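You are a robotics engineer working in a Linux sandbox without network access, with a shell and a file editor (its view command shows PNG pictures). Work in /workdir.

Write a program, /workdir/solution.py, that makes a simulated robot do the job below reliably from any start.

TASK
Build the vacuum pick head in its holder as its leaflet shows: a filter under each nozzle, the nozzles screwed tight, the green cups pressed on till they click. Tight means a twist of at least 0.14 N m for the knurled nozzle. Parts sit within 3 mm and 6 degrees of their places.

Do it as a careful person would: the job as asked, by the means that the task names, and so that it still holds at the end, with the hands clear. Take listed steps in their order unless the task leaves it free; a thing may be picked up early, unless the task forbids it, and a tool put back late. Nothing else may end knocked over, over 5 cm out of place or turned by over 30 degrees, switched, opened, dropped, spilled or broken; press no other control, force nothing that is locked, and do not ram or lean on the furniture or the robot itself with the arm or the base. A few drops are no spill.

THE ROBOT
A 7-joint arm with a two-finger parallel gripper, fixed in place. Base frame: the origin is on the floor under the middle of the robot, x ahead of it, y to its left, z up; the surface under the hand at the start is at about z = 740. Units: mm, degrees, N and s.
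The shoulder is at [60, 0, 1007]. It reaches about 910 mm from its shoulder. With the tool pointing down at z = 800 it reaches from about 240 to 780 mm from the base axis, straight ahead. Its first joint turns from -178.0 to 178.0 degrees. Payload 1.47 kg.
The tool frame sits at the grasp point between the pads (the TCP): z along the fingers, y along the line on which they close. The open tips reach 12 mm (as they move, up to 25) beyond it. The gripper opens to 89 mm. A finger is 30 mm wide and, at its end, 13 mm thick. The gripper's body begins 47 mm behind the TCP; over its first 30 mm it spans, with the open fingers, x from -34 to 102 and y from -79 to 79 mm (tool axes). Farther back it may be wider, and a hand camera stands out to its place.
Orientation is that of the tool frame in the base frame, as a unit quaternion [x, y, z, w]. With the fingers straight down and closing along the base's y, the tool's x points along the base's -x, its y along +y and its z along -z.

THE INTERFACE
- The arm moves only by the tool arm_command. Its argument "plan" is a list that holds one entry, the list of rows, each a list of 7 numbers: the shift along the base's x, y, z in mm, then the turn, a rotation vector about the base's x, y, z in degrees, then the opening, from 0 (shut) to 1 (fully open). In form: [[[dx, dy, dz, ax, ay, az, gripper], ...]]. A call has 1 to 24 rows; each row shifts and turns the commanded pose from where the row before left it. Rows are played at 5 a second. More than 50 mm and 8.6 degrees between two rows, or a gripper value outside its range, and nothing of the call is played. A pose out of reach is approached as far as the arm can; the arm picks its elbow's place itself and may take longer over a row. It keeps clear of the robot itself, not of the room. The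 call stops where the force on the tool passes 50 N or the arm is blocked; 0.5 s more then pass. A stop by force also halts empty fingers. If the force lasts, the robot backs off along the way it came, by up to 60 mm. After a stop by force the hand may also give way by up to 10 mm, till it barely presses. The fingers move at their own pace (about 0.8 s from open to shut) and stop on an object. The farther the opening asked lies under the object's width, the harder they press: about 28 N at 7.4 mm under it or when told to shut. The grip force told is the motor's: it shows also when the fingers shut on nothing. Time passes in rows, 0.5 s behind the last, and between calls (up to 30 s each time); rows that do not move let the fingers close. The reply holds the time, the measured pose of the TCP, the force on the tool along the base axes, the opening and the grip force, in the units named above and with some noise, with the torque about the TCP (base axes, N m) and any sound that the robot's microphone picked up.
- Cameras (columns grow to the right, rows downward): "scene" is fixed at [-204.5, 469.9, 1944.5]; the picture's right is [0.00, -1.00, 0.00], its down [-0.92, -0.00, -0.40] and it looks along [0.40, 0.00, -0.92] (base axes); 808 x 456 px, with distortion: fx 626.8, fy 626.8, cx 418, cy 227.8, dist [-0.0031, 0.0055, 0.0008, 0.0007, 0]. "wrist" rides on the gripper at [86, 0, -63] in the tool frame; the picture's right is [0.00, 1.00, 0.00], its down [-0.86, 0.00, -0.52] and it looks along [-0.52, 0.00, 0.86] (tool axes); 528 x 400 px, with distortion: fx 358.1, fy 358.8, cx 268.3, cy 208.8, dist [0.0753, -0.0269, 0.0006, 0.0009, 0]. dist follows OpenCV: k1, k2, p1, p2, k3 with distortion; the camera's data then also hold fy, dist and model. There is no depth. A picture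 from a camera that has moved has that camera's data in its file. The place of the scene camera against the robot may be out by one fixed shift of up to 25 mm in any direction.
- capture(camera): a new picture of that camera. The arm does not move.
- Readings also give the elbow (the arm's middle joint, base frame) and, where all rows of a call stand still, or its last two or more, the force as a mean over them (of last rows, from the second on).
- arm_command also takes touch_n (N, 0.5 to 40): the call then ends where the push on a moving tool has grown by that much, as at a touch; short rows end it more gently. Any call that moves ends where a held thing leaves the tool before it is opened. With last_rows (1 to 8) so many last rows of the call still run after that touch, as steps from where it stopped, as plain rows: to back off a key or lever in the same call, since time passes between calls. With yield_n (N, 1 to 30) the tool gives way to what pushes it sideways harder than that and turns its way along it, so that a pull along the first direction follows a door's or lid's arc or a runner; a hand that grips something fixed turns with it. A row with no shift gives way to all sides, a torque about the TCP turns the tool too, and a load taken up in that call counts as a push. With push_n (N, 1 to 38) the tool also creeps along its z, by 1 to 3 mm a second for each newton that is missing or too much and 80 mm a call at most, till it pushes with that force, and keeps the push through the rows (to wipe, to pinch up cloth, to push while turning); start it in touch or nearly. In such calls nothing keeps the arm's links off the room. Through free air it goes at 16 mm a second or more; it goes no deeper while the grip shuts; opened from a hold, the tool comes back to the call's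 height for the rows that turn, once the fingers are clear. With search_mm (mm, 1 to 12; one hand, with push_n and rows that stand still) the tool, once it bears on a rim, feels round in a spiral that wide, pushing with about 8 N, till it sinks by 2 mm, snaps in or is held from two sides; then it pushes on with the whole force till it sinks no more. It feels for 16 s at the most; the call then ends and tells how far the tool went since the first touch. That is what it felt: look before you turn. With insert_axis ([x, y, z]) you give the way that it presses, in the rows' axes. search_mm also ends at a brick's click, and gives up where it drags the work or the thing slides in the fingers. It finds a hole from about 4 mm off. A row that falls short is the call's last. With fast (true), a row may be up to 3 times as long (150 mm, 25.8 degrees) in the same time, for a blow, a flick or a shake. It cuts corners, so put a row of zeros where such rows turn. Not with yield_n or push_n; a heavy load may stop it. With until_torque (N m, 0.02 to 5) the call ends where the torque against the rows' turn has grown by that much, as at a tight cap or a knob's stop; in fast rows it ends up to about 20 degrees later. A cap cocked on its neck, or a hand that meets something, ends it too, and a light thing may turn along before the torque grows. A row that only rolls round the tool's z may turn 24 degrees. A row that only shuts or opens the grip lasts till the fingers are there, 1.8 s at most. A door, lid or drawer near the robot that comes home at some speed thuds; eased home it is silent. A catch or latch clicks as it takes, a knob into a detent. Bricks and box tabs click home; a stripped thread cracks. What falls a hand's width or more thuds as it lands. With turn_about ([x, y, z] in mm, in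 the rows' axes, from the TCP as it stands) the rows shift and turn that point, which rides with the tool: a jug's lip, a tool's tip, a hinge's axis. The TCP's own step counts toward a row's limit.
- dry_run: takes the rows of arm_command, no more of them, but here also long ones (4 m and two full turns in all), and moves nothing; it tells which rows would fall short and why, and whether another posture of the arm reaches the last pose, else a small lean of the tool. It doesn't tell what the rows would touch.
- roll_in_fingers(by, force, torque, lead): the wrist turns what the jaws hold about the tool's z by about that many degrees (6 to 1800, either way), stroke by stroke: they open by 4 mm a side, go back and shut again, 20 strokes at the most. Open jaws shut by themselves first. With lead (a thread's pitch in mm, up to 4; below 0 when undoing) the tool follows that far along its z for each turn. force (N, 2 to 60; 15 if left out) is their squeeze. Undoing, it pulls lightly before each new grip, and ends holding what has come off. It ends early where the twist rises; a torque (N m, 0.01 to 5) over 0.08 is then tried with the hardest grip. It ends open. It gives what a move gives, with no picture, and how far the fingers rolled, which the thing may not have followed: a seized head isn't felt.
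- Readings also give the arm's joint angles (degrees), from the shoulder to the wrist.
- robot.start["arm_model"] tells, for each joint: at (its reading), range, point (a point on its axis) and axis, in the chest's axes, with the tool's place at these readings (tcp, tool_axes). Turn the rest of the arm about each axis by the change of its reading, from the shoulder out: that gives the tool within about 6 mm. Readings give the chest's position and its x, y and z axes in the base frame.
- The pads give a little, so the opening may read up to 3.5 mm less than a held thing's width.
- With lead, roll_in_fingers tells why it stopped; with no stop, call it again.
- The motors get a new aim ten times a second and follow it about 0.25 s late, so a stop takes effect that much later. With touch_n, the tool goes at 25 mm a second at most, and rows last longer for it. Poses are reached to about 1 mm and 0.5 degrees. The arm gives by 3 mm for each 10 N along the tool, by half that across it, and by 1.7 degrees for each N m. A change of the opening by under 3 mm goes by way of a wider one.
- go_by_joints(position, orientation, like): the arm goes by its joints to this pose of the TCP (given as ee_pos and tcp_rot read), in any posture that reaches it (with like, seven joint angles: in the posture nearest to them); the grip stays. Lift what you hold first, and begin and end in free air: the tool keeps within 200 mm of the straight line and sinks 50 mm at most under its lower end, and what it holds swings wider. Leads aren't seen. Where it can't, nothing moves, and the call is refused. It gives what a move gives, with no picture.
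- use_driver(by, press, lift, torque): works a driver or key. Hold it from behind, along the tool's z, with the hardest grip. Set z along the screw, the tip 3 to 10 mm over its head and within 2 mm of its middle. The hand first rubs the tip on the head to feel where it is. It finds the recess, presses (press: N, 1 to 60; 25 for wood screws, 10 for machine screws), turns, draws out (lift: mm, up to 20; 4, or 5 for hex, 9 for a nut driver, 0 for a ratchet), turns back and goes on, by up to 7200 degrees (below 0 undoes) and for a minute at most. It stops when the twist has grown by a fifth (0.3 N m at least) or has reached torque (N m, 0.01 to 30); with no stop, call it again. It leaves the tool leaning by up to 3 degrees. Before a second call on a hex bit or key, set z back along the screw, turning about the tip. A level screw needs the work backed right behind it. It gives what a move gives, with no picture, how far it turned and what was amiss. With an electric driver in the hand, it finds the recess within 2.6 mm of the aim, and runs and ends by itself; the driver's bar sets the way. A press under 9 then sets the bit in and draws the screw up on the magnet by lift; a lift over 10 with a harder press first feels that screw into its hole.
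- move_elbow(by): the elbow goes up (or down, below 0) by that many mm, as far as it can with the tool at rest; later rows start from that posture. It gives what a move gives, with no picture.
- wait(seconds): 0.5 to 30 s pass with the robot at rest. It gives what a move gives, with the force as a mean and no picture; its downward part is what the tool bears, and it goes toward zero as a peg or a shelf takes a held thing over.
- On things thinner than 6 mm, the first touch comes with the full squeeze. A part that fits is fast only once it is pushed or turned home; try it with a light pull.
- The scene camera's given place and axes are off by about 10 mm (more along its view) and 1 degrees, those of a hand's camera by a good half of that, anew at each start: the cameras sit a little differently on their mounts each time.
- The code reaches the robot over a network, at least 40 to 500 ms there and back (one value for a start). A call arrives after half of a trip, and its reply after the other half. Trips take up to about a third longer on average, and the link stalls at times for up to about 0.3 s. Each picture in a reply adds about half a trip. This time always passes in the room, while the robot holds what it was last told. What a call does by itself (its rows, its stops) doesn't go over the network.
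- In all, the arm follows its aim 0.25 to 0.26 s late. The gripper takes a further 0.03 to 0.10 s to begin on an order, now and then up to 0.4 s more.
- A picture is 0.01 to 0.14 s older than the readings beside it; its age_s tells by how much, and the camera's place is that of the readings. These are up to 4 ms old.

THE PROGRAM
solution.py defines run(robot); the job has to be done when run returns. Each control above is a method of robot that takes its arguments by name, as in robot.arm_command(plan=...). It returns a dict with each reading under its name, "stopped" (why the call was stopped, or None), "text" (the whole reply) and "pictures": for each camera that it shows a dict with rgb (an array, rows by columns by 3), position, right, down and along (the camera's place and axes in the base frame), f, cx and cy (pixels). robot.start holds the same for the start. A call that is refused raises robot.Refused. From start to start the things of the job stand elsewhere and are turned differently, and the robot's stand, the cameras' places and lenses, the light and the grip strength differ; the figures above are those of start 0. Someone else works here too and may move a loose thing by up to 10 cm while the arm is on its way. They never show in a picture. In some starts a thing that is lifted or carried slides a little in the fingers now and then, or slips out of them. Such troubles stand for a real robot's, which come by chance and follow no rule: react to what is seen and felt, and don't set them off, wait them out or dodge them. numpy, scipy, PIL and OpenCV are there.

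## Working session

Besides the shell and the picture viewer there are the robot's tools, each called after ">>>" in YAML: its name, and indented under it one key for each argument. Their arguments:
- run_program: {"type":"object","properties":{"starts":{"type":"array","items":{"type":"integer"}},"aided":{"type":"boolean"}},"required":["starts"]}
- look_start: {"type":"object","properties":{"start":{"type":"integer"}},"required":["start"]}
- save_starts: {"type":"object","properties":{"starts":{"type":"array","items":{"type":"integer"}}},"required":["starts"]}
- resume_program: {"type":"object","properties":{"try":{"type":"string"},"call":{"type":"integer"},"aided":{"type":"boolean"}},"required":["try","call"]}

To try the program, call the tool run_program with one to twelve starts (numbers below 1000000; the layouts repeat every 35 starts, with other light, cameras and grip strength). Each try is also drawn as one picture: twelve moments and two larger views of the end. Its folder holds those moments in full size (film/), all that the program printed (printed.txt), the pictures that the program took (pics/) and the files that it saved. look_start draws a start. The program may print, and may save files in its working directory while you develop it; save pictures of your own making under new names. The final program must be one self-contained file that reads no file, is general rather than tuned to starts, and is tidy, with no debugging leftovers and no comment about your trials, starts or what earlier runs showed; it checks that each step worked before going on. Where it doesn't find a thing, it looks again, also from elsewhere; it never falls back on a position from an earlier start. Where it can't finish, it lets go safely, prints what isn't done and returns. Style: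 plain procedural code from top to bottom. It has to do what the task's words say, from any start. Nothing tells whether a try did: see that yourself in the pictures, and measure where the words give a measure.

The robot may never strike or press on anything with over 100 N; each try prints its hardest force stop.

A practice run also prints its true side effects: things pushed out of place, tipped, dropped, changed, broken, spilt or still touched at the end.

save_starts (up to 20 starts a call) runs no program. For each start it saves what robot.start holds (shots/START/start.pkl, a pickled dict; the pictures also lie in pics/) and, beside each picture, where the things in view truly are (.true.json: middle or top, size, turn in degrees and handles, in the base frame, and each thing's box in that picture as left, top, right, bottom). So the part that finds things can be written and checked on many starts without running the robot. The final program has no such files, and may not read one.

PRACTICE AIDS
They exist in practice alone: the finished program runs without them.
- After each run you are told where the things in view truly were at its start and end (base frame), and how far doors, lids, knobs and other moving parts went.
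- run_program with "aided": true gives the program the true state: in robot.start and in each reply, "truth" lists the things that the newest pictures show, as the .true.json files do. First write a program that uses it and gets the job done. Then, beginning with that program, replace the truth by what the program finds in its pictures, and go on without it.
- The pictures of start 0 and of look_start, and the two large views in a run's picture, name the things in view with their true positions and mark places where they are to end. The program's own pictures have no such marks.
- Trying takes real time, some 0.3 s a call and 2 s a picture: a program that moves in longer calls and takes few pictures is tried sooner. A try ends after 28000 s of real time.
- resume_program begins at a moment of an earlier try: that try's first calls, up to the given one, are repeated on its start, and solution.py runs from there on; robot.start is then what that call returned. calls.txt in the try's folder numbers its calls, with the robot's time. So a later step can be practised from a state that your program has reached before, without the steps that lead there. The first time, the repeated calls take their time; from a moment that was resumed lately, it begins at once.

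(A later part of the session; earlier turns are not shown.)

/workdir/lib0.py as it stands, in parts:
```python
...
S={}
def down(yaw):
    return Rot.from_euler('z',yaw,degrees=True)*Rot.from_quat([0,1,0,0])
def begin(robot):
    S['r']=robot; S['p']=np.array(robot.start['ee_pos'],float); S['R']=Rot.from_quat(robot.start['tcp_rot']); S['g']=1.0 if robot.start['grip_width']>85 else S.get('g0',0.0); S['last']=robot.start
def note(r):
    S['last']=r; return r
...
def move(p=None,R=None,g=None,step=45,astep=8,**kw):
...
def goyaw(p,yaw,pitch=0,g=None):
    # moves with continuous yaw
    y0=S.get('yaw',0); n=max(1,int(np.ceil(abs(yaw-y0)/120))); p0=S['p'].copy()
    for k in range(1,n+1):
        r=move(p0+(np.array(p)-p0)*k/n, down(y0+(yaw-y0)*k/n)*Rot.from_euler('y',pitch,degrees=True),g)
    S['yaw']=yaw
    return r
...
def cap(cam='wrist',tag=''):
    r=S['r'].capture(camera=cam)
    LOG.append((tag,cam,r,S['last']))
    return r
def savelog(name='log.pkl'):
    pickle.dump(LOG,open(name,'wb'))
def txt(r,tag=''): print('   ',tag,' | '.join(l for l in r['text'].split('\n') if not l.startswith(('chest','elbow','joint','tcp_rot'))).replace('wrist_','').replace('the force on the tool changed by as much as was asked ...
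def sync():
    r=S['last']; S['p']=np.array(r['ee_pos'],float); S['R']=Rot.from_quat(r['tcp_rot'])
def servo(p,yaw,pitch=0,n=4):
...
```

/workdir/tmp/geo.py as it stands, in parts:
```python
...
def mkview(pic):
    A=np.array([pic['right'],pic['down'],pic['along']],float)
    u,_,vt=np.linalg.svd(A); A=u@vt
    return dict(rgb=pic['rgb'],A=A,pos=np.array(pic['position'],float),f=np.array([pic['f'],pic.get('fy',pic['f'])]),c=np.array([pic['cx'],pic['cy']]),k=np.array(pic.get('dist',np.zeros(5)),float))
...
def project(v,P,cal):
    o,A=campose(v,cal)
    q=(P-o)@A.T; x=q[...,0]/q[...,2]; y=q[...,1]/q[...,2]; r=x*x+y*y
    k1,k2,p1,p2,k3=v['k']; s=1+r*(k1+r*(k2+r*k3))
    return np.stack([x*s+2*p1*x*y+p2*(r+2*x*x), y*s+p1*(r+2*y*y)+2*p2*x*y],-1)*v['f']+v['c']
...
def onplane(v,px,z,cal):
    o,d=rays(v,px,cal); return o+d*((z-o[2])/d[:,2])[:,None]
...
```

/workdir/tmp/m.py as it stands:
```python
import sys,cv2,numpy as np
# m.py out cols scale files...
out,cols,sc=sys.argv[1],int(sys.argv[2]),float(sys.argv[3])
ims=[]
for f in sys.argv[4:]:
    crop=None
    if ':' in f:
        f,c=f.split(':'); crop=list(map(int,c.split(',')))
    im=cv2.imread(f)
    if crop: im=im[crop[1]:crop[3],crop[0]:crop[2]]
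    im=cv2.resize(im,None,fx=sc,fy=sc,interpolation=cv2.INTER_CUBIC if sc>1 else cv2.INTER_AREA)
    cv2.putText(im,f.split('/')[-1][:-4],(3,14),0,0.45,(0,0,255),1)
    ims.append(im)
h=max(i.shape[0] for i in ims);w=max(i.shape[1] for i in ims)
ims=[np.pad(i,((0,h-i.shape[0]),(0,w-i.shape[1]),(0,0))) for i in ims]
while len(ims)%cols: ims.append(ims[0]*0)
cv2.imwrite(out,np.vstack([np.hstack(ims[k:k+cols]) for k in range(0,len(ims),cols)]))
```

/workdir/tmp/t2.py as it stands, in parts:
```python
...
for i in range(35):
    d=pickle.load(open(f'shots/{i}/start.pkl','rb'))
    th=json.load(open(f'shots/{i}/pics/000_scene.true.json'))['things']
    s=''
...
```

>>> resume_program:
  try: "006_start10"
  call: 70

```text
start 10: the program ran to its end; ended at 215 s after 48 calls; force stops 0; side effects: none; picture: runs/007_start10/film.png
truly, at the start (base frame, mm): pick head body middle [544.0, 21.0, 769.0], turned 126.0 degrees; bronze filter middle [395.0, 247.0, 752.0], turned -168.0 degrees; bronze filter middle [594.0, 301.0, 752.0], turned -46.0 degrees; bronze filter middle [590.0, 403.0, 752.0], turned 100.0 degrees; knurled nozzle middle [648.0, 245.0, 764.0], turned 49.0 degrees; suction cup middle [673.0, 195.0, 753.0], turned 31.0 degrees; knurled nozzle middle [337.0, 219.0, 764.0], turned -51.0 degrees; suction cup middle [455.0, 125.0, 753.0], turned 66.0 degrees; knurled nozzle middle [618.0, 334.0, 764.0], turned -43.0 degrees; suction cup middle [670.0, 150.0, 753.0], turned -17.0 degrees; pick head leaflet middle [727.0, 444.0, 873.0], turned -45.0 degrees
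truly, at the end (base frame, mm): pick head body middle [534.0, 251.0, 779.0], turned 135.0 degrees; knurled nozzle middle [648.0, 245.0, 764.0], turned 49.0 degrees; suction cup middle [673.0, 195.0, 753.0], turned 31.0 degrees; knurled nozzle middle [534.0, 251.0, 825.0], turned 128.0 degrees; suction cup middle [458.0, 122.0, 753.0], turned 65.0 degrees; knurled nozzle middle [618.0, 334.0, 764.0], turned -43.0 degrees; suction cup middle [670.0, 150.0, 753.0], turned -17.0 degrees; pick head leaflet middle [727.0, 444.0, 873.0], turned -45.0 degrees; yellow hose plug middle [202.0, 524.0, 747.0], turned -135.0 degrees; blue hose plug middle [176.0, 498.0, 747.0], turned 45.0 degrees
5, 0.1] | mean force: [-0.37, -0.07, 0.0] | torque: [0.01, 0.04, 0.0] | grip_width: 12.3 | grip_force: 27.5
     servo [-1.   1.  17.9] 0.21
     servo [ 0.5 -1.  -0.7] 0.13
     servo [0.5 0.3 0.6] 0.47
     servo [0.4 0.4 0.5] 0.36
    ins time: 136.5 | ee_pos: [533.4, 250.7, 837.4] | force: [0.0, 0.8, 0.2] | torque: [0.0, 0.0, -0.03] | grip_width: 12.3 | grip_force: 28.0 | stopped in row 17: TOUCH
     time: 137.9 | ee_pos: [533.4, 250.7, 837.4] | force: [-0.7, -0.2, 0.0] | mean force: [-0.13, -0.11, 0.11] | torque: [0.0, 0.02, -0.04] | grip_width: 12.3 | grip_force: 28.2
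     time: 139.7 | ee_pos: [532.3, 250.5, 837.4] | force: [0.2, 0.0, -1.0] | mean force: [-0.08, 0.17, -0.43] | torque: [0.0, 0.01, -0.01] | grip_width: 21.4 | grip_force: 0.0
     servo [-0.4  0.8 57.4] 0.18
     servo [-0.3 -0.6  0.2] 0.13
     servo [-0.1 -0.2  0.2] 0.44
     servo [ 0.1 -0.2  0.3] 0.12
     time: 151.7 | ee_pos: [337.0, 218.8, 772.2] | force: [0.0, 0.5, 0.1] | mean force: [0.08, -0.07, 0.27] | torque: [-0.01, 0.02, -0.01] | grip_width: 29.8 | grip_force: 28.2
     time: 155.9 | ee_pos: [336.9, 219.9, 880.0] | force: [0.0, -0.1, 0.2] | mean force: [0.08, -0.05, -0.18] | torque: [0.03, 0.01, 0.0] | grip_width: 29.8 | grip_force: 28.0
     servo [-0.4  2.5 19.3] 0.23
     servo [ 0.6 -0.4 -0.7] 0.03
     servo [-0.6 -0.7  0.4] 0.03
     servo [ 0.6 -0.5  0.7] 0.03
    ins time: 168.9 | ee_pos: [533.5, 250.9, 834.5] | force: [0.3, 1.4, 0.3] | torque: [-0.05, -0.02, 0.01] | grip_width: 29.8 | grip_force: 27.9 | stopped in row 20: TOUCH
     time: 170.3 | ee_pos: [533.6, 250.9, 834.4] | force: [0.5, 1.2, -0.1] | mean force: [0.31, 0.44, -0.01] | torque: [0.01, -0.01, 0.01] | grip_width: 29.8 | grip_force: 27.6
     time: 179.2 | ee_pos: [532.1, 250.6, 833.8] | force: [-0.2, 0.0, 0.4] | mean force: [0.35, 0.05, -0.21] | torque: [-0.04, 0.03, 0.01] | grip_width: 44.8 | grip_force: 0.1 | fingers rolled: 180.0 | strokes: 2
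[39.7, 22.0, -12.7, 112.0, 6.9, 46.6, 158.4]
     time: 196.7 | ee_pos: [533.3, 250.8, 833.4] | force: [0.1, -0.2, -0.8] | mean force: [0.06, 0.31, 0.04] | torque: [0.04, -0.01, -0.02] | grip_width: 44.8 | grip_force: 0.0 | fingers rolled: 180.0 | strokes: 2
[40.0, 22.2, -13.2, 111.9, 7.3, 46.3, 158.2]
     time: 214.1 | ee_pos: [533.3, 251.0, 833.2] | force: [-0.5, 0.5, -0.3] | mean force: [-0.1, -0.01, 0.3] | torque: [-0.04, 0.0, -0.01] | grip_width: 44.8 | grip_force: 0.0 | fingers rolled: 180.0 | strokes: 2
[40.4, 22.2, -13.5, 112.0, 7.2, 46.1, 158.2]
```

```bash
cd /workdir; head -8 runs/007_start10/printed.txt | cut -c1-330; cat runs/007_start10/calls.txt | tail -50 | tr '\n' ';'; F=($(ls runs/007_start10/pics/*wrist.png)); echo ${#F[@]}; python3 tmp/m.py tmp/a.png 3 1 ${F[@]: -12}
```

```text
     servo [ 0.8  0.2 41.5] 0.13
     servo [ 0.7  0.4 -0.6] 0.18
     servo [-0.4 -1.5 -0.6] 0.45
     servo [0.3 0.  0.4] 0.36
     time: 122.3 | ee_pos: [394.5, 247.4, 779.6] | force: [-0.2, 0.5, 0.1] | mean force: [-0.37, -0.07, 0.0] | torque: [0.01, 0.04, 0.0] | grip_width: 12.3 | grip_force: 27.5
     servo [-1.   1.  17.9] 0.21
     servo [ 0.5 -1.  -0.7] 0.13
     servo [0.5 0.3 0.6] 0.47
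69 110.7 s arm_command;70 111.0 s capture;71 114.6 s arm_command;72 115.9 s arm_command;73 116.2 s capture;74 117.5 s arm_command;75 118.6 s arm_command;76 119.7 s arm_command;77 120.8 s arm_command;78 122.3 s arm_command;79 122.6 s capture;80 124.3 s arm_command;81 126.7 s arm_command;82 128.5 s arm_command;83 129.6 s arm_command;84 130.6 s arm_command;85 131.7 s arm_command;86 132.0 s capture;87 136.5 s arm_command;88 137.9 s wait;89 138.3 s capture;90 139.7 s arm_command;91 141.0 s arm_command;92 141.5 s capture;93 143.7 s arm_command;94 145.0 s arm_command;95 145.3 s capture;96 146.9 s arm_command;97 148.1 s arm_command;98 149.1 s arm_command;99 150.3 s arm_command;100 151.7 s arm_command;101 152.1 s capture;102 154.0 s arm_command;103 155.9 s wait;104 158.5 s arm_command;105 160.3 s arm_command;106 161.5 s arm_command;107 162.5 s arm_command;108 163.6 s arm_command;109 163.9 s capture;110 168.9 s arm_command;111 170.3 s wait;112 170.7 s capture;113 179.2 s roll_in_fingers;114 179.7 s capture;115 196.7 s roll_in_fingers;116 197.1 s capture;117 214.1 s roll_in_fingers;118 214.5 s capture;13
```

View /workdir/tmp/a.png

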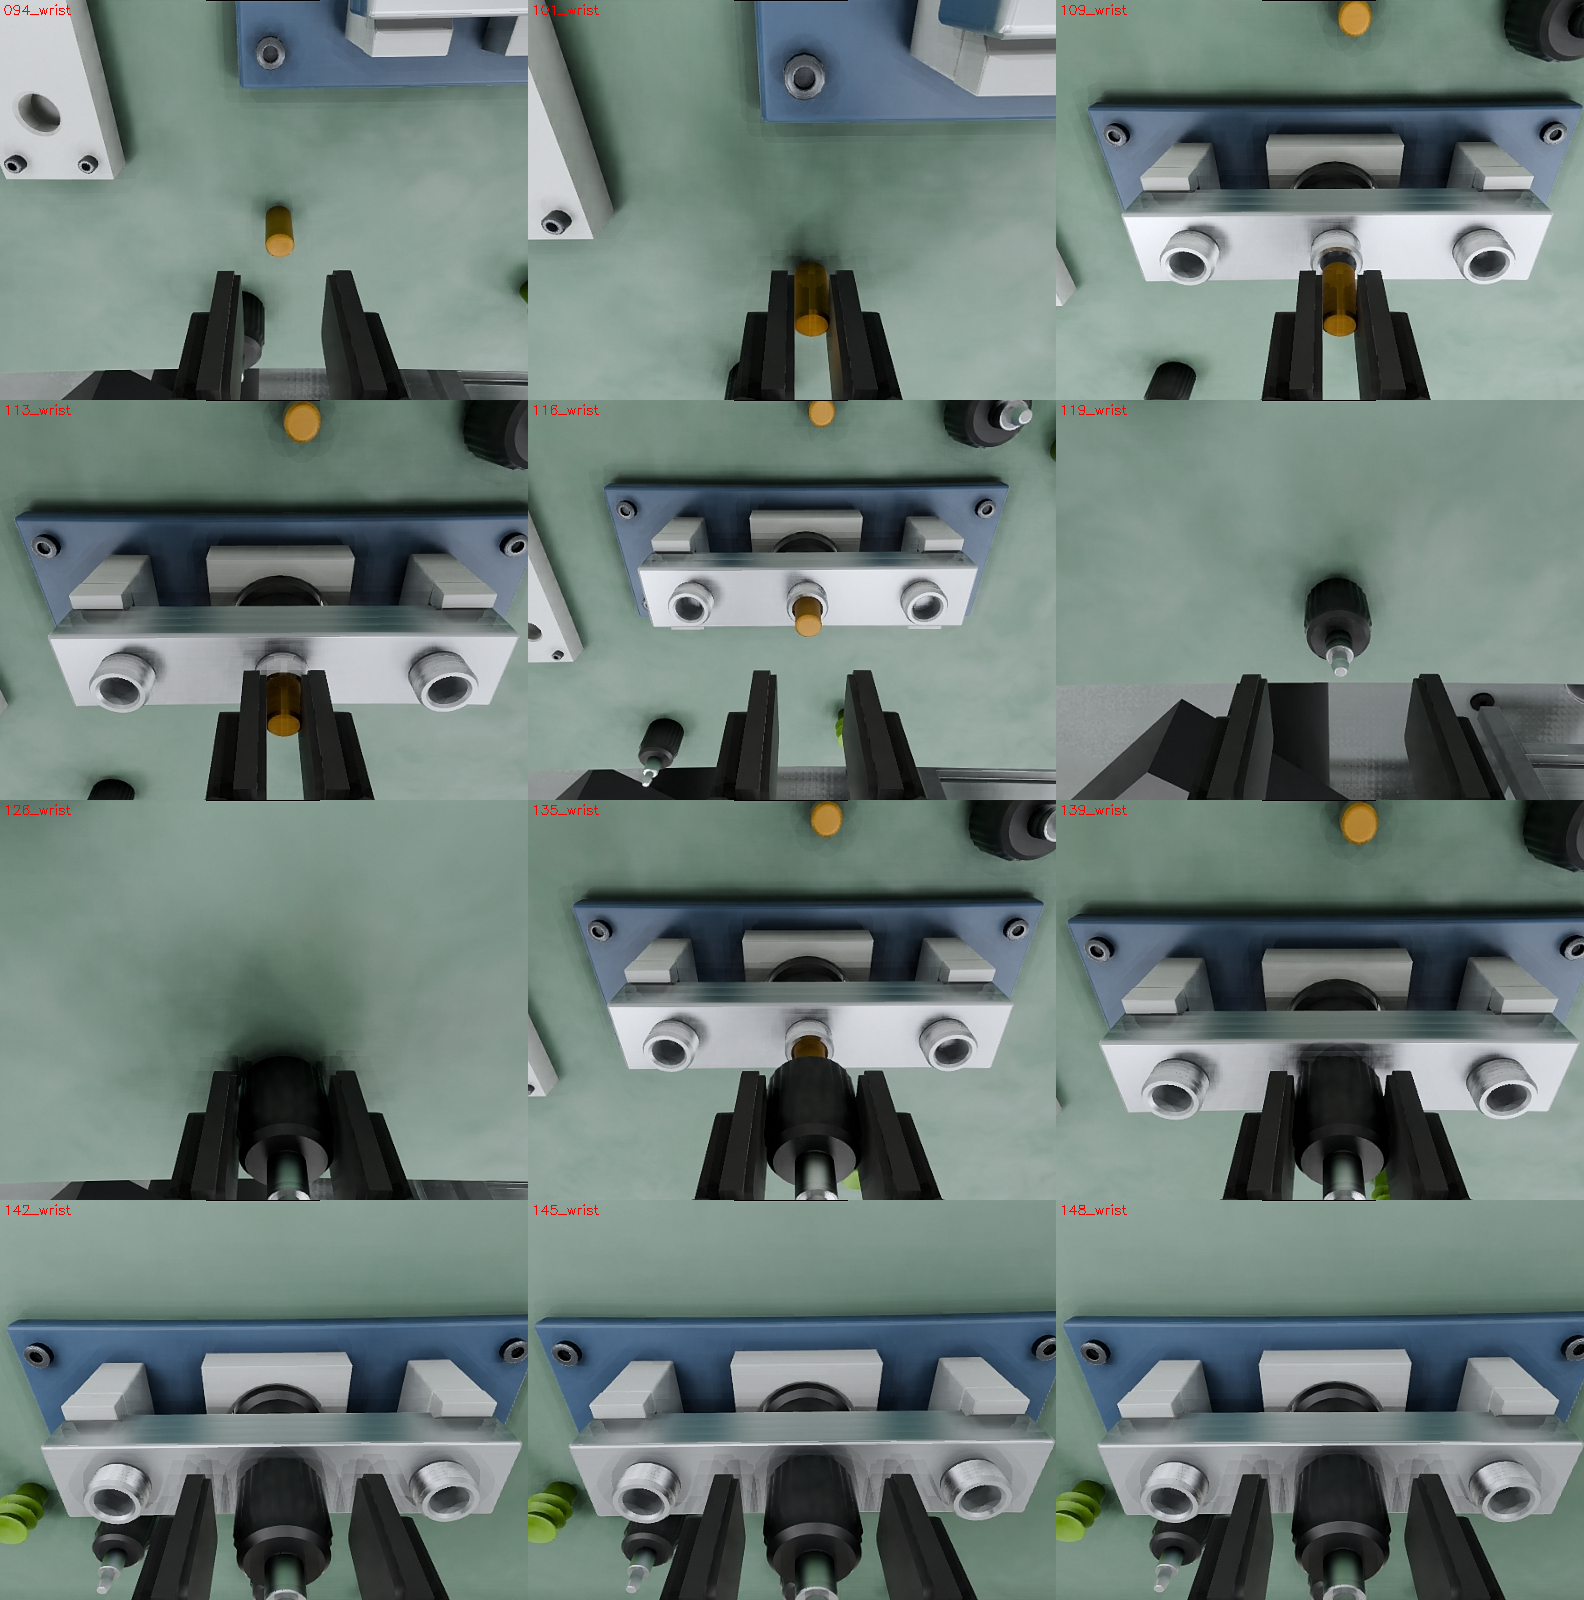

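```bash
cd /workdir; cat > solution.py <<'E'
import sys; sys.path.insert(0,'/workdir')
exec(open('/workdir/lib0.py').read())
def run(robot):
    S['g0']=0.5
    begin(robot); S['yaw']=-315
    H=np.array([533.43,250.8,0]); ex=np.array([np.cos(np.radians(-44.96)),np.sin(np.radians(-44.96)),0]); ey=np.array([-ex[1],ex[0],0])
    Z=np.array([0,0,1.])
    for k in range(4):
        r=note(robot.roll_in_fingers(by=720,force=15,torque=0.2,lead=1.5)); txt(r); print(r['joint angles'],[k for k in r]); cap()
        if r['stopped'] or r['fingers rolled']<700: break
    sync()
    move(H+Z*930,g=0.45); cap()
    S['yaw']=-200; goyaw(H+Z*930,-200); goyaw(H+Z*930,-135); cap()
    tot=np.zeros(3); p0=S['p'].copy()
    def t(d,n=1,z=0):
        nonlocal tot
        tot=tot+d
        r=note(robot.arm_command(plan=[[[*(np.array(d)/n).tolist(),0,0,0,0.45]]*n+[[0,0,0,0,0,0,0.45]]*z]))
        r2=note(robot.wait(seconds=0.5))
        print(d,n,z,'err',(r['ee_pos']-p0-tot).round(1),(r2['ee_pos']-p0-tot).round(1),(Rot.from_quat(r2['tcp_rot'])*down(-135).inv()).as_rotvec(degrees=True).round(2))
    t([0,0,0]);t([0,0,0]);t([0,0,0])
    for i in range(3): t([0.5,0,0])
    for i in range(3): t([-0.5,0,0])
    for i in range(3): t([0.1,0,0])
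    for i in range(3): t([0,1,0],4)
    for i in range(3): t([0,-1,0],1,3)
    for i in range(4): t([0,0,-5],3)
    for i in range(2): t([0,0,10],1)
    for i in range(4): t([0,0,-5],3)
    t([0,0,20],1); sync()
    C=np.array([458,122,0.])
    goyaw(C+Z*900,-135,g=0.4); move(C+Z*820); cap(tag='pre'); servo(C+Z*776,-135,n=2)
    txt(move(g=0)); cap(tag='held')
    move(C+Z*910); goyaw(H+Z*910,-135); servo(H+Z*890,-135,n=2); cap(tag='over')
    txt(move(H+Z*868,step=1,touch_n=3),'ins'); txt(note(robot.wait(seconds=0.5))); cap()
    for k in range(10):
        txt(move(S['p']-Z*1.2)); txt(note(robot.wait(seconds=0.5)))
        if S['last']['wrist_force'][2]>30: break
    cap()
    txt(move(g=0.4)); move(H+Z*930); cap()
    savelog()
E
```

```text
(no output)
```

>>> resume_program:
  try: "007_start10"
  call: 118

```text
start 10: the program ran to its end; ended at 394 s after 104 calls; force stops 0; side effects: none; picture: runs/008_start10/film.png
truly, at the start (base frame, mm): pick head body middle [544.0, 21.0, 769.0], turned 126.0 degrees; bronze filter middle [395.0, 247.0, 752.0], turned -168.0 degrees; bronze filter middle [594.0, 301.0, 752.0], turned -46.0 degrees; bronze filter middle [590.0, 403.0, 752.0], turned 100.0 degrees; knurled nozzle middle [648.0, 245.0, 764.0], turned 49.0 degrees; suction cup middle [673.0, 195.0, 753.0], turned 31.0 degrees; knurled nozzle middle [337.0, 219.0, 764.0], turned -51.0 degrees; suction cup middle [455.0, 125.0, 753.0], turned 66.0 degrees; knurled nozzle middle [618.0, 334.0, 764.0], turned -43.0 degrees; suction cup middle [670.0, 150.0, 753.0], turned -17.0 degrees; pick head leaflet middle [727.0, 444.0, 873.0], turned -45.0 degrees
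truly, at the end (base frame, mm): pick head body middle [534.0, 251.0, 779.0], turned 135.0 degrees; bronze filter middle [594.0, 301.0, 752.0], turned -46.0 degrees; knurled nozzle middle [648.0, 245.0, 764.0], turned 49.0 degrees; suction cup middle [673.0, 195.0, 753.0], turned 31.0 degrees; knurled nozzle middle [534.0, 251.0, 823.0], turned -52.0 degrees; suction cup middle [534.0, 251.0, 851.0], turned 64.0 degrees; suction cup middle [670.0, 150.0, 753.0], turned -17.0 degrees; pick head leaflet middle [727.0, 444.0, 873.0], turned -45.0 degrees
-0.02, -0.02] | grip_width: 20.8 | grip_force: 27.2
     time: 373.1 | ee_pos: [534.1, 250.7, 877.0] | force: [-1.2, -0.8, 0.4] | torque: [-0.04, 0.01, -0.01] | grip_width: 20.8 | grip_force: 27.8
     time: 374.5 | ee_pos: [534.0, 250.7, 876.7] | force: [-1.0, -0.7, -0.7] | mean force: [-0.38, -0.73, 0.19] | torque: [-0.03, 0.0, 0.01] | grip_width: 20.8 | grip_force: 28.5
     time: 375.6 | ee_pos: [533.9, 250.7, 875.9] | force: [0.2, -0.7, 0.9] | torque: [-0.06, 0.02, 0.0] | grip_width: 20.8 | grip_force: 27.9
     time: 376.9 | ee_pos: [533.9, 250.7, 875.7] | force: [0.2, -1.0, -0.1] | mean force: [-0.17, -0.87, 0.26] | torque: [-0.02, 0.01, 0.0] | grip_width: 20.8 | grip_force: 27.5
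     time: 378.0 | ee_pos: [533.8, 251.0, 875.1] | force: [0.5, -0.9, 0.4] | torque: [-0.05, -0.03, -0.03] | grip_width: 20.8 | grip_force: 28.2
     time: 379.3 | ee_pos: [533.7, 250.8, 874.8] | force: [0.8, -1.8, 2.7] | mean force: [0.18, -1.6, 1.36] | torque: [-0.03, 0.0, -0.01] | grip_width: 20.8 | grip_force: 27.7
     time: 380.5 | ee_pos: [533.7, 250.7, 873.5] | force: [-0.8, -2.2, 2.3] | torque: [-0.12, 0.02, 0.02] | grip_width: 20.8 | grip_force: 28.2 | heard: snap
     time: 381.9 | ee_pos: [533.7, 250.8, 873.5] | force: [-0.3, -2.9, 2.6] | mean force: [-0.75, -2.42, 2.42] | torque: [-0.16, -0.02, -0.03] | grip_width: 20.8 | grip_force: 27.6
     time: 383.0 | ee_pos: [533.7, 250.9, 873.5] | force: [-0.1, -4.3, 3.7] | torque: [-0.19, 0.03, 0.01] | grip_width: 20.8 | grip_force: 27.9
     time: 384.4 | ee_pos: [533.7, 250.9, 873.5] | force: [-1.4, -2.7, 3.9] | mean force: [-0.99, -3.14, 4.5] | torque: [-0.17, 0.04, 0.0] | grip_width: 20.8 | grip_force: 28.0
     time: 385.6 | ee_pos: [533.8, 250.8, 873.5] | force: [-1.5, -3.1, 6.3] | torque: [-0.23, 0.0, 0.02] | grip_width: 20.8 | grip_force: 27.5
     time: 387.0 | ee_pos: [533.8, 250.8, 873.5] | force: [-1.6, -2.6, 6.0] | mean force: [-2.35, -2.49, 5.54] | torque: [-0.18, 0.03, 0.01] | grip_width: 20.8 | grip_force: 28.3
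     time: 388.2 | ee_pos: [533.8, 250.9, 873.5] | force: [-2.6, -4.5, 7.0] | torque: [-0.27, 0.07, 0.04] | grip_width: 20.8 | grip_force: 27.9
     time: 389.5 | ee_pos: [533.8, 250.9, 873.5] | force: [-2.6, -3.8, 7.9] | mean force: [-2.87, -3.97, 7.64] | torque: [-0.21, 0.02, 0.05] | grip_width: 20.8 | grip_force: 28.2
     time: 391.9 | ee_pos: [533.6, 251.0, 873.4] | force: [0.0, -0.7, 0.4] | mean force: [-0.3, -0.44, 0.43] | torque: [-0.03, -0.03, -0.02] | grip_width: 35.7 | grip_force: 0.1
```

```bash
cd /workdir; head -52 runs/008_start10/printed.txt | cut -c1-400;  F=($(ls runs/008_start10/pics/*wrist.png)); echo ${#F[@]}; python3 tmp/m.py tmp/a.png 3 1 ${F[@]: -9}
```

```text
     time: 258.2 | ee_pos: [534.1, 251.0, 828.7] | force: [0.6, -0.1, -0.6] | mean force: [0.07, 0.06, 0.01] | torque: [0.0, 0.02, -0.01] | grip_width: 44.8 | grip_force: 0.1 | fingers rolled: 491.0 | strokes: 5 | stopped: the twist at the wrist rose to the torque asked for
[32.3, 22.6, -4.7, 111.4, 2.3, 46.2, 100.7] ['stopped', 'text', 'time', 'ee_pos', 'tcp_rot', 'wrist_force', 'mean force', 'wrist_torque', 'grip_width', 'grip_force', 'joint angles', 'elbow', 'chest position', 'chest axes', 'fingers rolled', 'strokes', 'pictures']
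[0, 0, 0] 1 0 err [ 0.2 -0.5  0.2] [ 0.2 -0.5  0.2] [ 0.04 -0.11  0.03]
[0, 0, 0] 1 0 err [ 0.2 -0.4  0.2] [ 0.2 -0.5  0.2] [ 0.04 -0.11  0.03]
[0, 0, 0] 1 0 err [ 0.2 -0.5  0.2] [ 0.2 -0.4  0.2] [ 0.04 -0.11  0.03]
[0.5, 0, 0] 1 0 err [-0.4 -0.4  0.2] [-0.3 -0.4  0.2] [ 0.04 -0.11  0.03]
[0.5, 0, 0] 1 0 err [-0.8 -0.4  0.2] [-0.8 -0.4  0.2] [ 0.04 -0.11  0.03]
[0.5, 0, 0] 1 0 err [ 0.1 -0.6  0. ] [-0.  -0.6  0. ] [ 0.04 -0.11  0.03]
[-0.5, 0, 0] 1 0 err [ 0.5 -0.6  0. ] [ 0.5 -0.5  0. ] [ 0.04 -0.11  0.03]
[-0.5, 0, 0] 1 0 err [-0.4 -0.7 -0.1] [-0.2 -0.7  0. ] [ 0.04 -0.11  0.03]
[-0.5, 0, 0] 1 0 err [ 0.3 -0.7  0. ] [ 0.3 -0.7  0. ] [ 0.04 -0.11  0.03]
[0.1, 0, 0] 1 0 err [ 0.2 -0.7  0. ] [ 0.2 -0.7  0. ] [ 0.04 -0.11  0.03]
[0.1, 0, 0] 1 0 err [ 0.1 -0.7  0. ] [ 0.1 -0.7  0. ] [ 0.04 -0.11  0.03]
[0.1, 0, 0] 1 0 err [-0.  -0.7  0. ] [-0.  -0.7  0. ] [ 0.04 -0.11  0.03]
[0, 1, 0] 4 0 err [-0.  -0.6  0.1] [-0.  -0.7  0.1] [ 0.04 -0.11  0.03]
[0, 1, 0] 4 0 err [-0.  -0.6  0.2] [-0.  -0.7  0.1] [ 0.04 -0.11  0.03]
[0, 1, 0] 4 0 err [-0.  -1.7  0.1] [-0.  -1.7  0.1] [ 0.04 -0.11  0.03]
[0, -1, 0] 1 3 err [-0.  -0.7  0.1] [-0.  -0.7  0.1] [ 0.04 -0.11  0.03]
[0, -1, 0] 1 3 err [ 0.1 -0.5  0.2] [ 0.1 -0.5  0.1] [ 0.04 -0.11  0.03]
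[0, -1, 0] 1 3 err [-0.  -0.6  0. ] [-0.  -0.6  0. ] [ 0.04 -0.11  0.03]
[0, 0, -5] 3 0 err [ 0.1 -1.5 -0.8] [ 0.1 -1.5 -0.6] [ 0.04 -0.11  0.03]
[0, 0, -5] 3 0 err [ 0.5 -1.3 -0.1] [ 0.5 -1.3  0. ] [ 0.04 -0.11  0.03]
[0, 0, -5] 3 0 err [ 0.5 -1.2 -0.8] [ 0.6 -1.2 -0.5] [ 0.04 -0.11  0.03]
[0, 0, -5] 3 0 err [ 0.5 -1.5 -0.4] [ 0.6 -1.4  0. ] [ 0.04 -0.11  0.03]
[0, 0, 10] 1 0 err [ 0.4 -1.8 -0.3] [ 0.4 -1.8 -0.2] [ 0.04 -0.11  0.03]
[0, 0, 10] 1 0 err [-0.4 -0.7 -1.3] [-0.3 -0.8 -1.2] [ 0.04 -0.11  0.03]
[0, 0, -5] 3 0 err [-0.  -0.7 -0.8] [-0.  -0.7 -0.6] [ 0.04 -0.11  0.03]
[0, 0, -5] 3 0 err [ 0.4 -0.4 -1.2] [ 0.5 -0.3 -0.9] [ 0.04 -0.11  0.03]
[0, 0, -5] 3 0 err [ 0.2 -0.7 -0.7] [ 0.2 -0.7 -0.6] [ 0.04 -0.11  0.03]
[0, 0, -5] 3 0 err [ 0.3 -0.4 -0.9] [ 0.4 -0.4 -0.6] [ 0.04 -0.11  0.03]
[0, 0, 20] 1 0 err [ 0.8 -0.9 -1.1] [ 1.1 -0.9 -0.9] [ 0.04 -0.11  0.03]
     servo [-1.8  0.4 43. ] 0.36
     servo [0.1 0.2 0.4] 0.26
     time: 353.1 | ee_pos: [457.7, 121.4, 776.4] | force: [0.1, -0.3, 0.0] | mean force: [-0.07, -0.03, -0.16] | torque: [0.01, -0.03, 0.02] | grip_width: 20.8 | grip_force: 27.9
     servo [ 0.9 -0.3 20.1] 0.33
     servo [-0.1 -0.1  0.6] 0.16
    ins time: 362.7 | ee_pos: [534.0, 251.7, 881.4] | force: [-1.1, -1.6, 0.0] | torque: [-0.04, 0.02, 0.06] | grip_width: 20.8 | grip_force: 27.6 | stopped in row 11: TOUCH
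     time: 364.1 | ee_pos: [534.3, 251.5, 881.7] | force: [-0.6, -1.1, -0.4] | mean force: [0.35, -0.26, -0.01] | torque: [-0.04, 0.01, 0.0] | grip_width: 20.8 | grip_force: 27.6
     time: 365.8 | ee_pos: [534.3, 251.3, 881.1] | force: [-0.2, -1.5, 0.8] | torque: [-0.03, 0.0, 0.0] | grip_width: 20.8 | grip_force: 28.1
     time: 367.2 | ee_pos: [534.1, 251.2, 880.5] | force: [0.6, -0.8, 1.0] | mean force: [0.07, -0.72, 0.18] | torque: [-0.02, 0.0, 0.0] | grip_width: 20.8 | grip_force: 27.7
     time: 368.3 | ee_pos: [534.2, 251.1, 880.3] | force: [-0.5, -0.5, 1.2] | torque: [0.0, -0.02, -0.01] | grip_width: 20.8 | grip_force: 27.7
     time: 369.7 | ee_pos: [534.1, 250.8, 879.7] | force: [-0.4, -0.6, 0.7] | mean force: [-0.18, -0.78, 1.2] | torque: [-0.02, 0.01, -0.01] | grip_width: 20.8 | grip_force: 28.5
     time: 370.8 | ee_pos: [534.1, 250.6, 879.3] | force: [-0.5, -0.6, 2.1] | torque: [-0.05, 0.01, -0.02] | grip_width: 20.8 | grip_force: 28.1
     time: 372.1 | ee_pos: [533.9, 250.8, 877.8] | force: [0.9, -0.7, -0.3] | mean force: [-0.16, -1.04, 1.03] | torque: [0.01, -0.02, -0.02] | grip_width: 20.8 | grip_force: 27.2
     time: 373.1 | ee_pos: [534.1, 250.7, 877.0] | force: [-1.2, -0.8, 0.4] | torque: [-0.04, 0.01, -0.01] | grip_width: 20.8 | grip_force: 27.8
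     time: 374.5 | ee_pos: [534.0, 250.7, 876.7] | force: [-1.0, -0.7, -0.7] | mean force: [-0.38, -0.73, 0.19] | torque: [-0.03, 0.0, 0.01] | grip_width: 20.8 | grip_force: 28.5
     time: 375.6 | ee_pos: [533.9, 250.7, 875.9] | force: [0.2, -0.7, 0.9] | torque: [-0.06, 0.02, 0.0] | grip_width: 20.8 | grip_force: 27.9
     time: 376.9 | ee_pos: [533.9, 250.7, 875.7] | force: [0.2, -1.0, -0.1] | mean force: [-0.17, -0.87, 0.26] | torque: [-0.02, 0.01, 0.0] | grip_width: 20.8 | grip_force: 27.5
     time: 378.0 | ee_pos: [533.8, 251.0, 875.1] | force: [0.5, -0.9, 0.4] | torque: [-0.05, -0.03, -0.03] | grip_width: 20.8 | grip_force: 28.2
     time: 379.3 | ee_pos: [533.7, 250.8, 874.8] | force: [0.8, -1.8, 2.7] | mean force: [0.18, -1.6, 1.36] | torque: [-0.03, 0.0, -0.01] | grip_width: 20.8 | grip_force: 27.7
     time: 380.5 | ee_pos: [533.7, 250.7, 873.5] | force: [-0.8, -2.2, 2.3] | torque: [-0.12, 0.02, 0.02] | grip_width: 20.8 | grip_force: 28.2 | heard: snap
     time: 381.9 | ee_pos: [533.7, 250.8, 873.5] | force: [-0.3, -2.9, 2.6] | mean force: [-0.75, -2.42, 2.42] | torque: [-0.16, -0.02, -0.03] | grip_width: 20.8 | grip_force: 27.6
10
```

View /workdir/tmp/a.png

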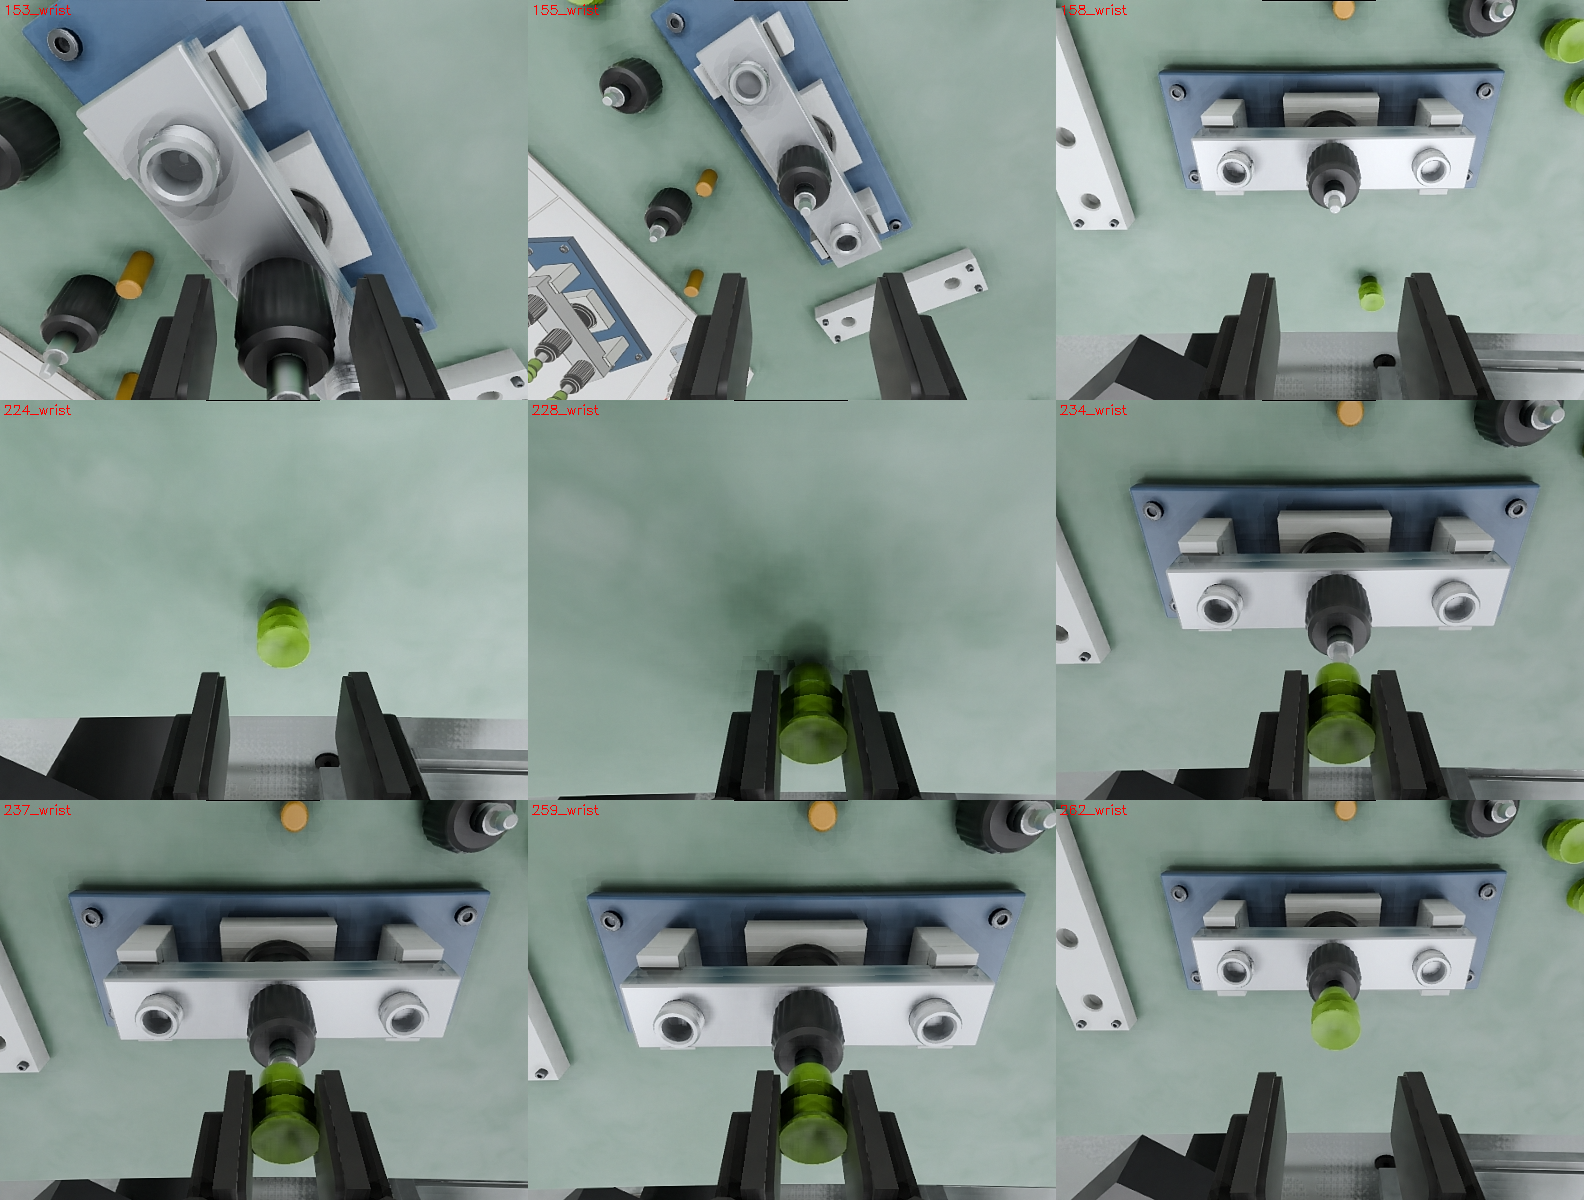

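```bash
cd /workdir; cat > tmp/h1.py <<'E'
import sys,json; sys.path.insert(0,'tmp')
from geo import *
import time
Z6=np.zeros(6)
def ortho(v,img,c,yaw,z,w,h,res):
    a,b=np.meshgrid(np.arange(-w,w,res),np.arange(-h,h,res)); cs,sn=np.cos(np.radians(yaw)),np.sin(np.radians(yaw))
    P=np.stack([c[0]+a*cs-b*sn,c[1]+a*sn+b*cs,a*0+z],-1)
    q=project(v,P,Z6).astype(np.float32)
    return cv2.remap(img,q[...,0],q[...,1],cv2.INTER_LINEAR)
out={};ims=[]
for i in range(35):
    d=pickle.load(open(f'shots/{i}/start.pkl','rb')); v=mkview(d['pictures']['scene'])
    c=onplane(v,[v['c']],750,Z6)[0]
    im=v['rgb'].astype(np.float32); s=im.sum(2)+30
    blue=np.clip(((im[...,2]-im[...,0])/s-0.05)/0.08,0,1)*np.clip(((im[...,2]-im[...,1])/s-0.01)/0.04,0,1)
    O=ortho(v,blue,c,0,750,450,450,3)
    best=(-9,)
    a,b=np.meshgrid(np.arange(-141,142,3),np.arange(-141,142,3))
    for yaw in range(0,180,3):
        cs,sn=np.cos(np.radians(yaw)),np.sin(np.radians(yaw)); u=abs(a*cs+b*sn); w=abs(-a*sn+b*cs)
        plate=(u<110)&(w<42); white=((u<30)&(w<30)&(np.hypot(u,w)>21))|((abs(u-66)<9)&(w<26)); ring=(u<125)&(w<57)&~plate
        T=(plate&~white)/ (plate&~white).sum()-ring/ring.sum()-0.5*white/white.sum()
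        R=cv2.filter2D(O,-1,T.astype(np.float32)); k=np.unravel_index(R.argmax(),R.shape)
        if R.max()>best[0]: best=(R.max(),c[0]-450+3*k[1],c[1]-450+3*k[0],yaw)
    sc,x,y,yaw=best
    if -np.sin(np.radians(yaw))*(x-60)+np.cos(np.radians(yaw))*y<0: yaw-=180
    out[i]=(x,y,yaw)
    Rm=Rot.from_euler('z',-yaw,degrees=True)
    th=json.load(open(f'shots/{i}/pics/000_scene.true.json'))['things']
    lea=[(Rm.apply(np.array(t['centre'])-[x,y,0]).round(),t['yaw']-yaw) for t in th if 'leaf' in t['name']]
    far=max(np.hypot(t['centre'][0]-60,t['centre'][1]) for t in th if t['name'].split()[-1] in('body','cup','filter','nozzle'))
    print(i,'%.2f'%sc,round(x),round(y),yaw,'aim off',round(np.hypot(x-c[0],y-c[1])),'r',round(np.hypot(x-60,y)),'shoulder',Rm.apply([60-x,-y,0]).round()[:2],'start',Rm.apply(np.array(d['ee_pos'])-[x,y,0]).round(),'far',round(far),lea)
    o=ortho(v,v['rgb'][:,:,::-1].copy(),(x,y),yaw,745,450,330,3)[::-1].copy(); cv2.putText(o,str(i),(3,16),0,.6,(0,0,255),2); ims.append(o)
pickle.dump(out,open('tmp/holders.pkl','wb'))
ims.append(ims[0]*0)
cv2.imwrite('tmp/a.png',np.vstack([np.hstack(ims[k:k+6]) for k in range(0,36,6)]))
E
python3 tmp/h1.py
```

```text
0 0.59 315 495 -45 aim off 24 r 556 shoulder [ 170. -530.] start [ 101. -172. 1021.] far 717 []
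1 0.73 531 240 -45 aim off 58 r 529 shoulder [-163. -503.] start [-208. -179. 1011.] far 749 []
2 0.55 404 386 -45 aim off 100 r 517 shoulder [  30. -516.] start [ -56.  -50. 1009.] far 672 [(array([-13., 270., 873.]), 0.0)]
3 0.73 410 496 -45 aim off 100 r 607 shoulder [ 104. -598.] start [-223. -191. 1009.] far 740 []
4 0.64 459 -239 -135 aim off 51 r 465 shoulder [ 113. -451.] start [ 339. -122. 1088.] far 651 []
5 0.66 389 467 -45 aim off 9 r 571 shoulder [  98. -563.] start [-206. -167. 1090.] far 744 []
6 0.77 353 494 -45 aim off 44 r 575 shoulder [ 142. -557.] start [-247. -219. 1037.] far 697 []
7 0.77 492 313 -45 aim off 67 r 533 shoulder [ -84. -526.] start [-305.  -71. 1052.] far 677 []
8 0.64 421 535 -45 aim off 78 r 645 shoulder [ 123. -634.] start [-139. -220. 1102.] far 794 []
9 0.65 382 570 -45 aim off 94 r 655 shoulder [ 175. -631.] start [ -87. -276. 1031.] far 815 []
10 0.63 517 238 -45 aim off 95 r 515 shoulder [-155. -491.] start [ -70.  -23. 1030.] far 666 [(array([  3., 294., 873.]), 0.0)]
11 0.62 374 605 -45 aim off 141 r 682 shoulder [ 206. -650.] start [ 380. -283. 1009.] far 800 []
12 0.70 593 243 -45 aim off 101 r 585 shoulder [-205. -549.] start [  51. -245. 1028.] far 734 []
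13 0.42 418 462 -45 aim off 102 r 584 shoulder [  73. -580.] start [  63. -143. 1026.] far 719 [(array([-19., 257., 873.]), 0.0)]
14 0.36 195 569 3 aim off 184 r 585 shoulder [-165. -561.] start [ -18. -134. 1019.] far 714 [(array([ 18., 259., 873.]), -3.0)]
15 0.65 314 548 -45 aim off 111 r 604 shoulder [ 208. -568.] start [-252. -338. 1056.] far 785 []
16 0.52 483 461 0 aim off 257 r 625 shoulder [-423. -461.] start [-426.  -16. 1098.] far 817 []
17 0.68 311 495 -45 aim off 87 r 555 shoulder [ 173. -527.] start [ 283. -133. 1062.] far 662 []
18 0.69 389 474 -45 aim off 90 r 577 shoulder [ 103. -568.] start [ -82. -180. 1041.] far 754 []
19 0.71 383 478 -45 aim off 67 r 577 shoulder [ 110. -567.] start [ 230. -275. 1057.] far 708 []
20 0.67 537 243 -45 aim off 77 r 535 shoulder [-165. -509.] start [  44. -163. 1043.] far 723 []
21 0.69 325 552 -45 aim off 99 r 612 shoulder [ 203. -578.] start [  83. -269. 1026.] far 763 []
22 0.75 520 176 -45 aim off 127 r 492 shoulder [-200. -450.] start [ 125. -320. 1061.] far 684 []
23 0.65 346 574 -45 aim off 141 r 642 shoulder [ 204. -608.] start [-169. -382. 1021.] far 751 []
24 0.56 310 462 -45 aim off 46 r 525 shoulder [ 150. -503.] start [ -52. -181. 1038.] far 709 []
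25 0.33 383 415 -42 aim off 117 r 526 shoulder [  37. -524.] start [ -41.  -74. 1046.] far 691 [(array([-13., 266., 873.]), -3.0)]
26 0.48 315 437 -45 aim off 121 r 506 shoulder [ 129. -489.] start [ -62. -190. 1003.] far 678 [(array([ 72., 193., 873.]), -3.0)]
27 0.38 314 469 -45 aim off 232 r 533 shoulder [ 151. -511.] start [ 277.  -85. 1100.] far 651 []
28 0.72 358 418 -45 aim off 43 r 513 shoulder [  85. -506.] start [ -82. -134. 1082.] far 685 []
29 0.73 583 143 -45 aim off 32 r 542 shoulder [-269. -471.] start [-334.   21. 1103.] far 695 []
30 0.70 508 230 -45 aim off 90 r 503 shoulder [-154. -479.] start [-349.  -43. 1004.] far 684 []
31 0.64 407 572 -42 aim off 187 r 669 shoulder [ 125. -657.] start [ 236. -261. 1066.] far 752 []
32 0.60 358 499 0 aim off 63 r 581 shoulder [-298. -499.] start [   2. -104. 1085.] far 811 []
33 0.69 429 518 -45 aim off 73 r 636 shoulder [ 106. -627.] start [ -31. -235. 1018.] far 787 []
34 0.68 561 259 -45 aim off 102 r 564 shoulder [-171. -537.] start [-175.  -47. 1068.] far 707 [(array([-14., 249., 873.]), 0.0)]
```

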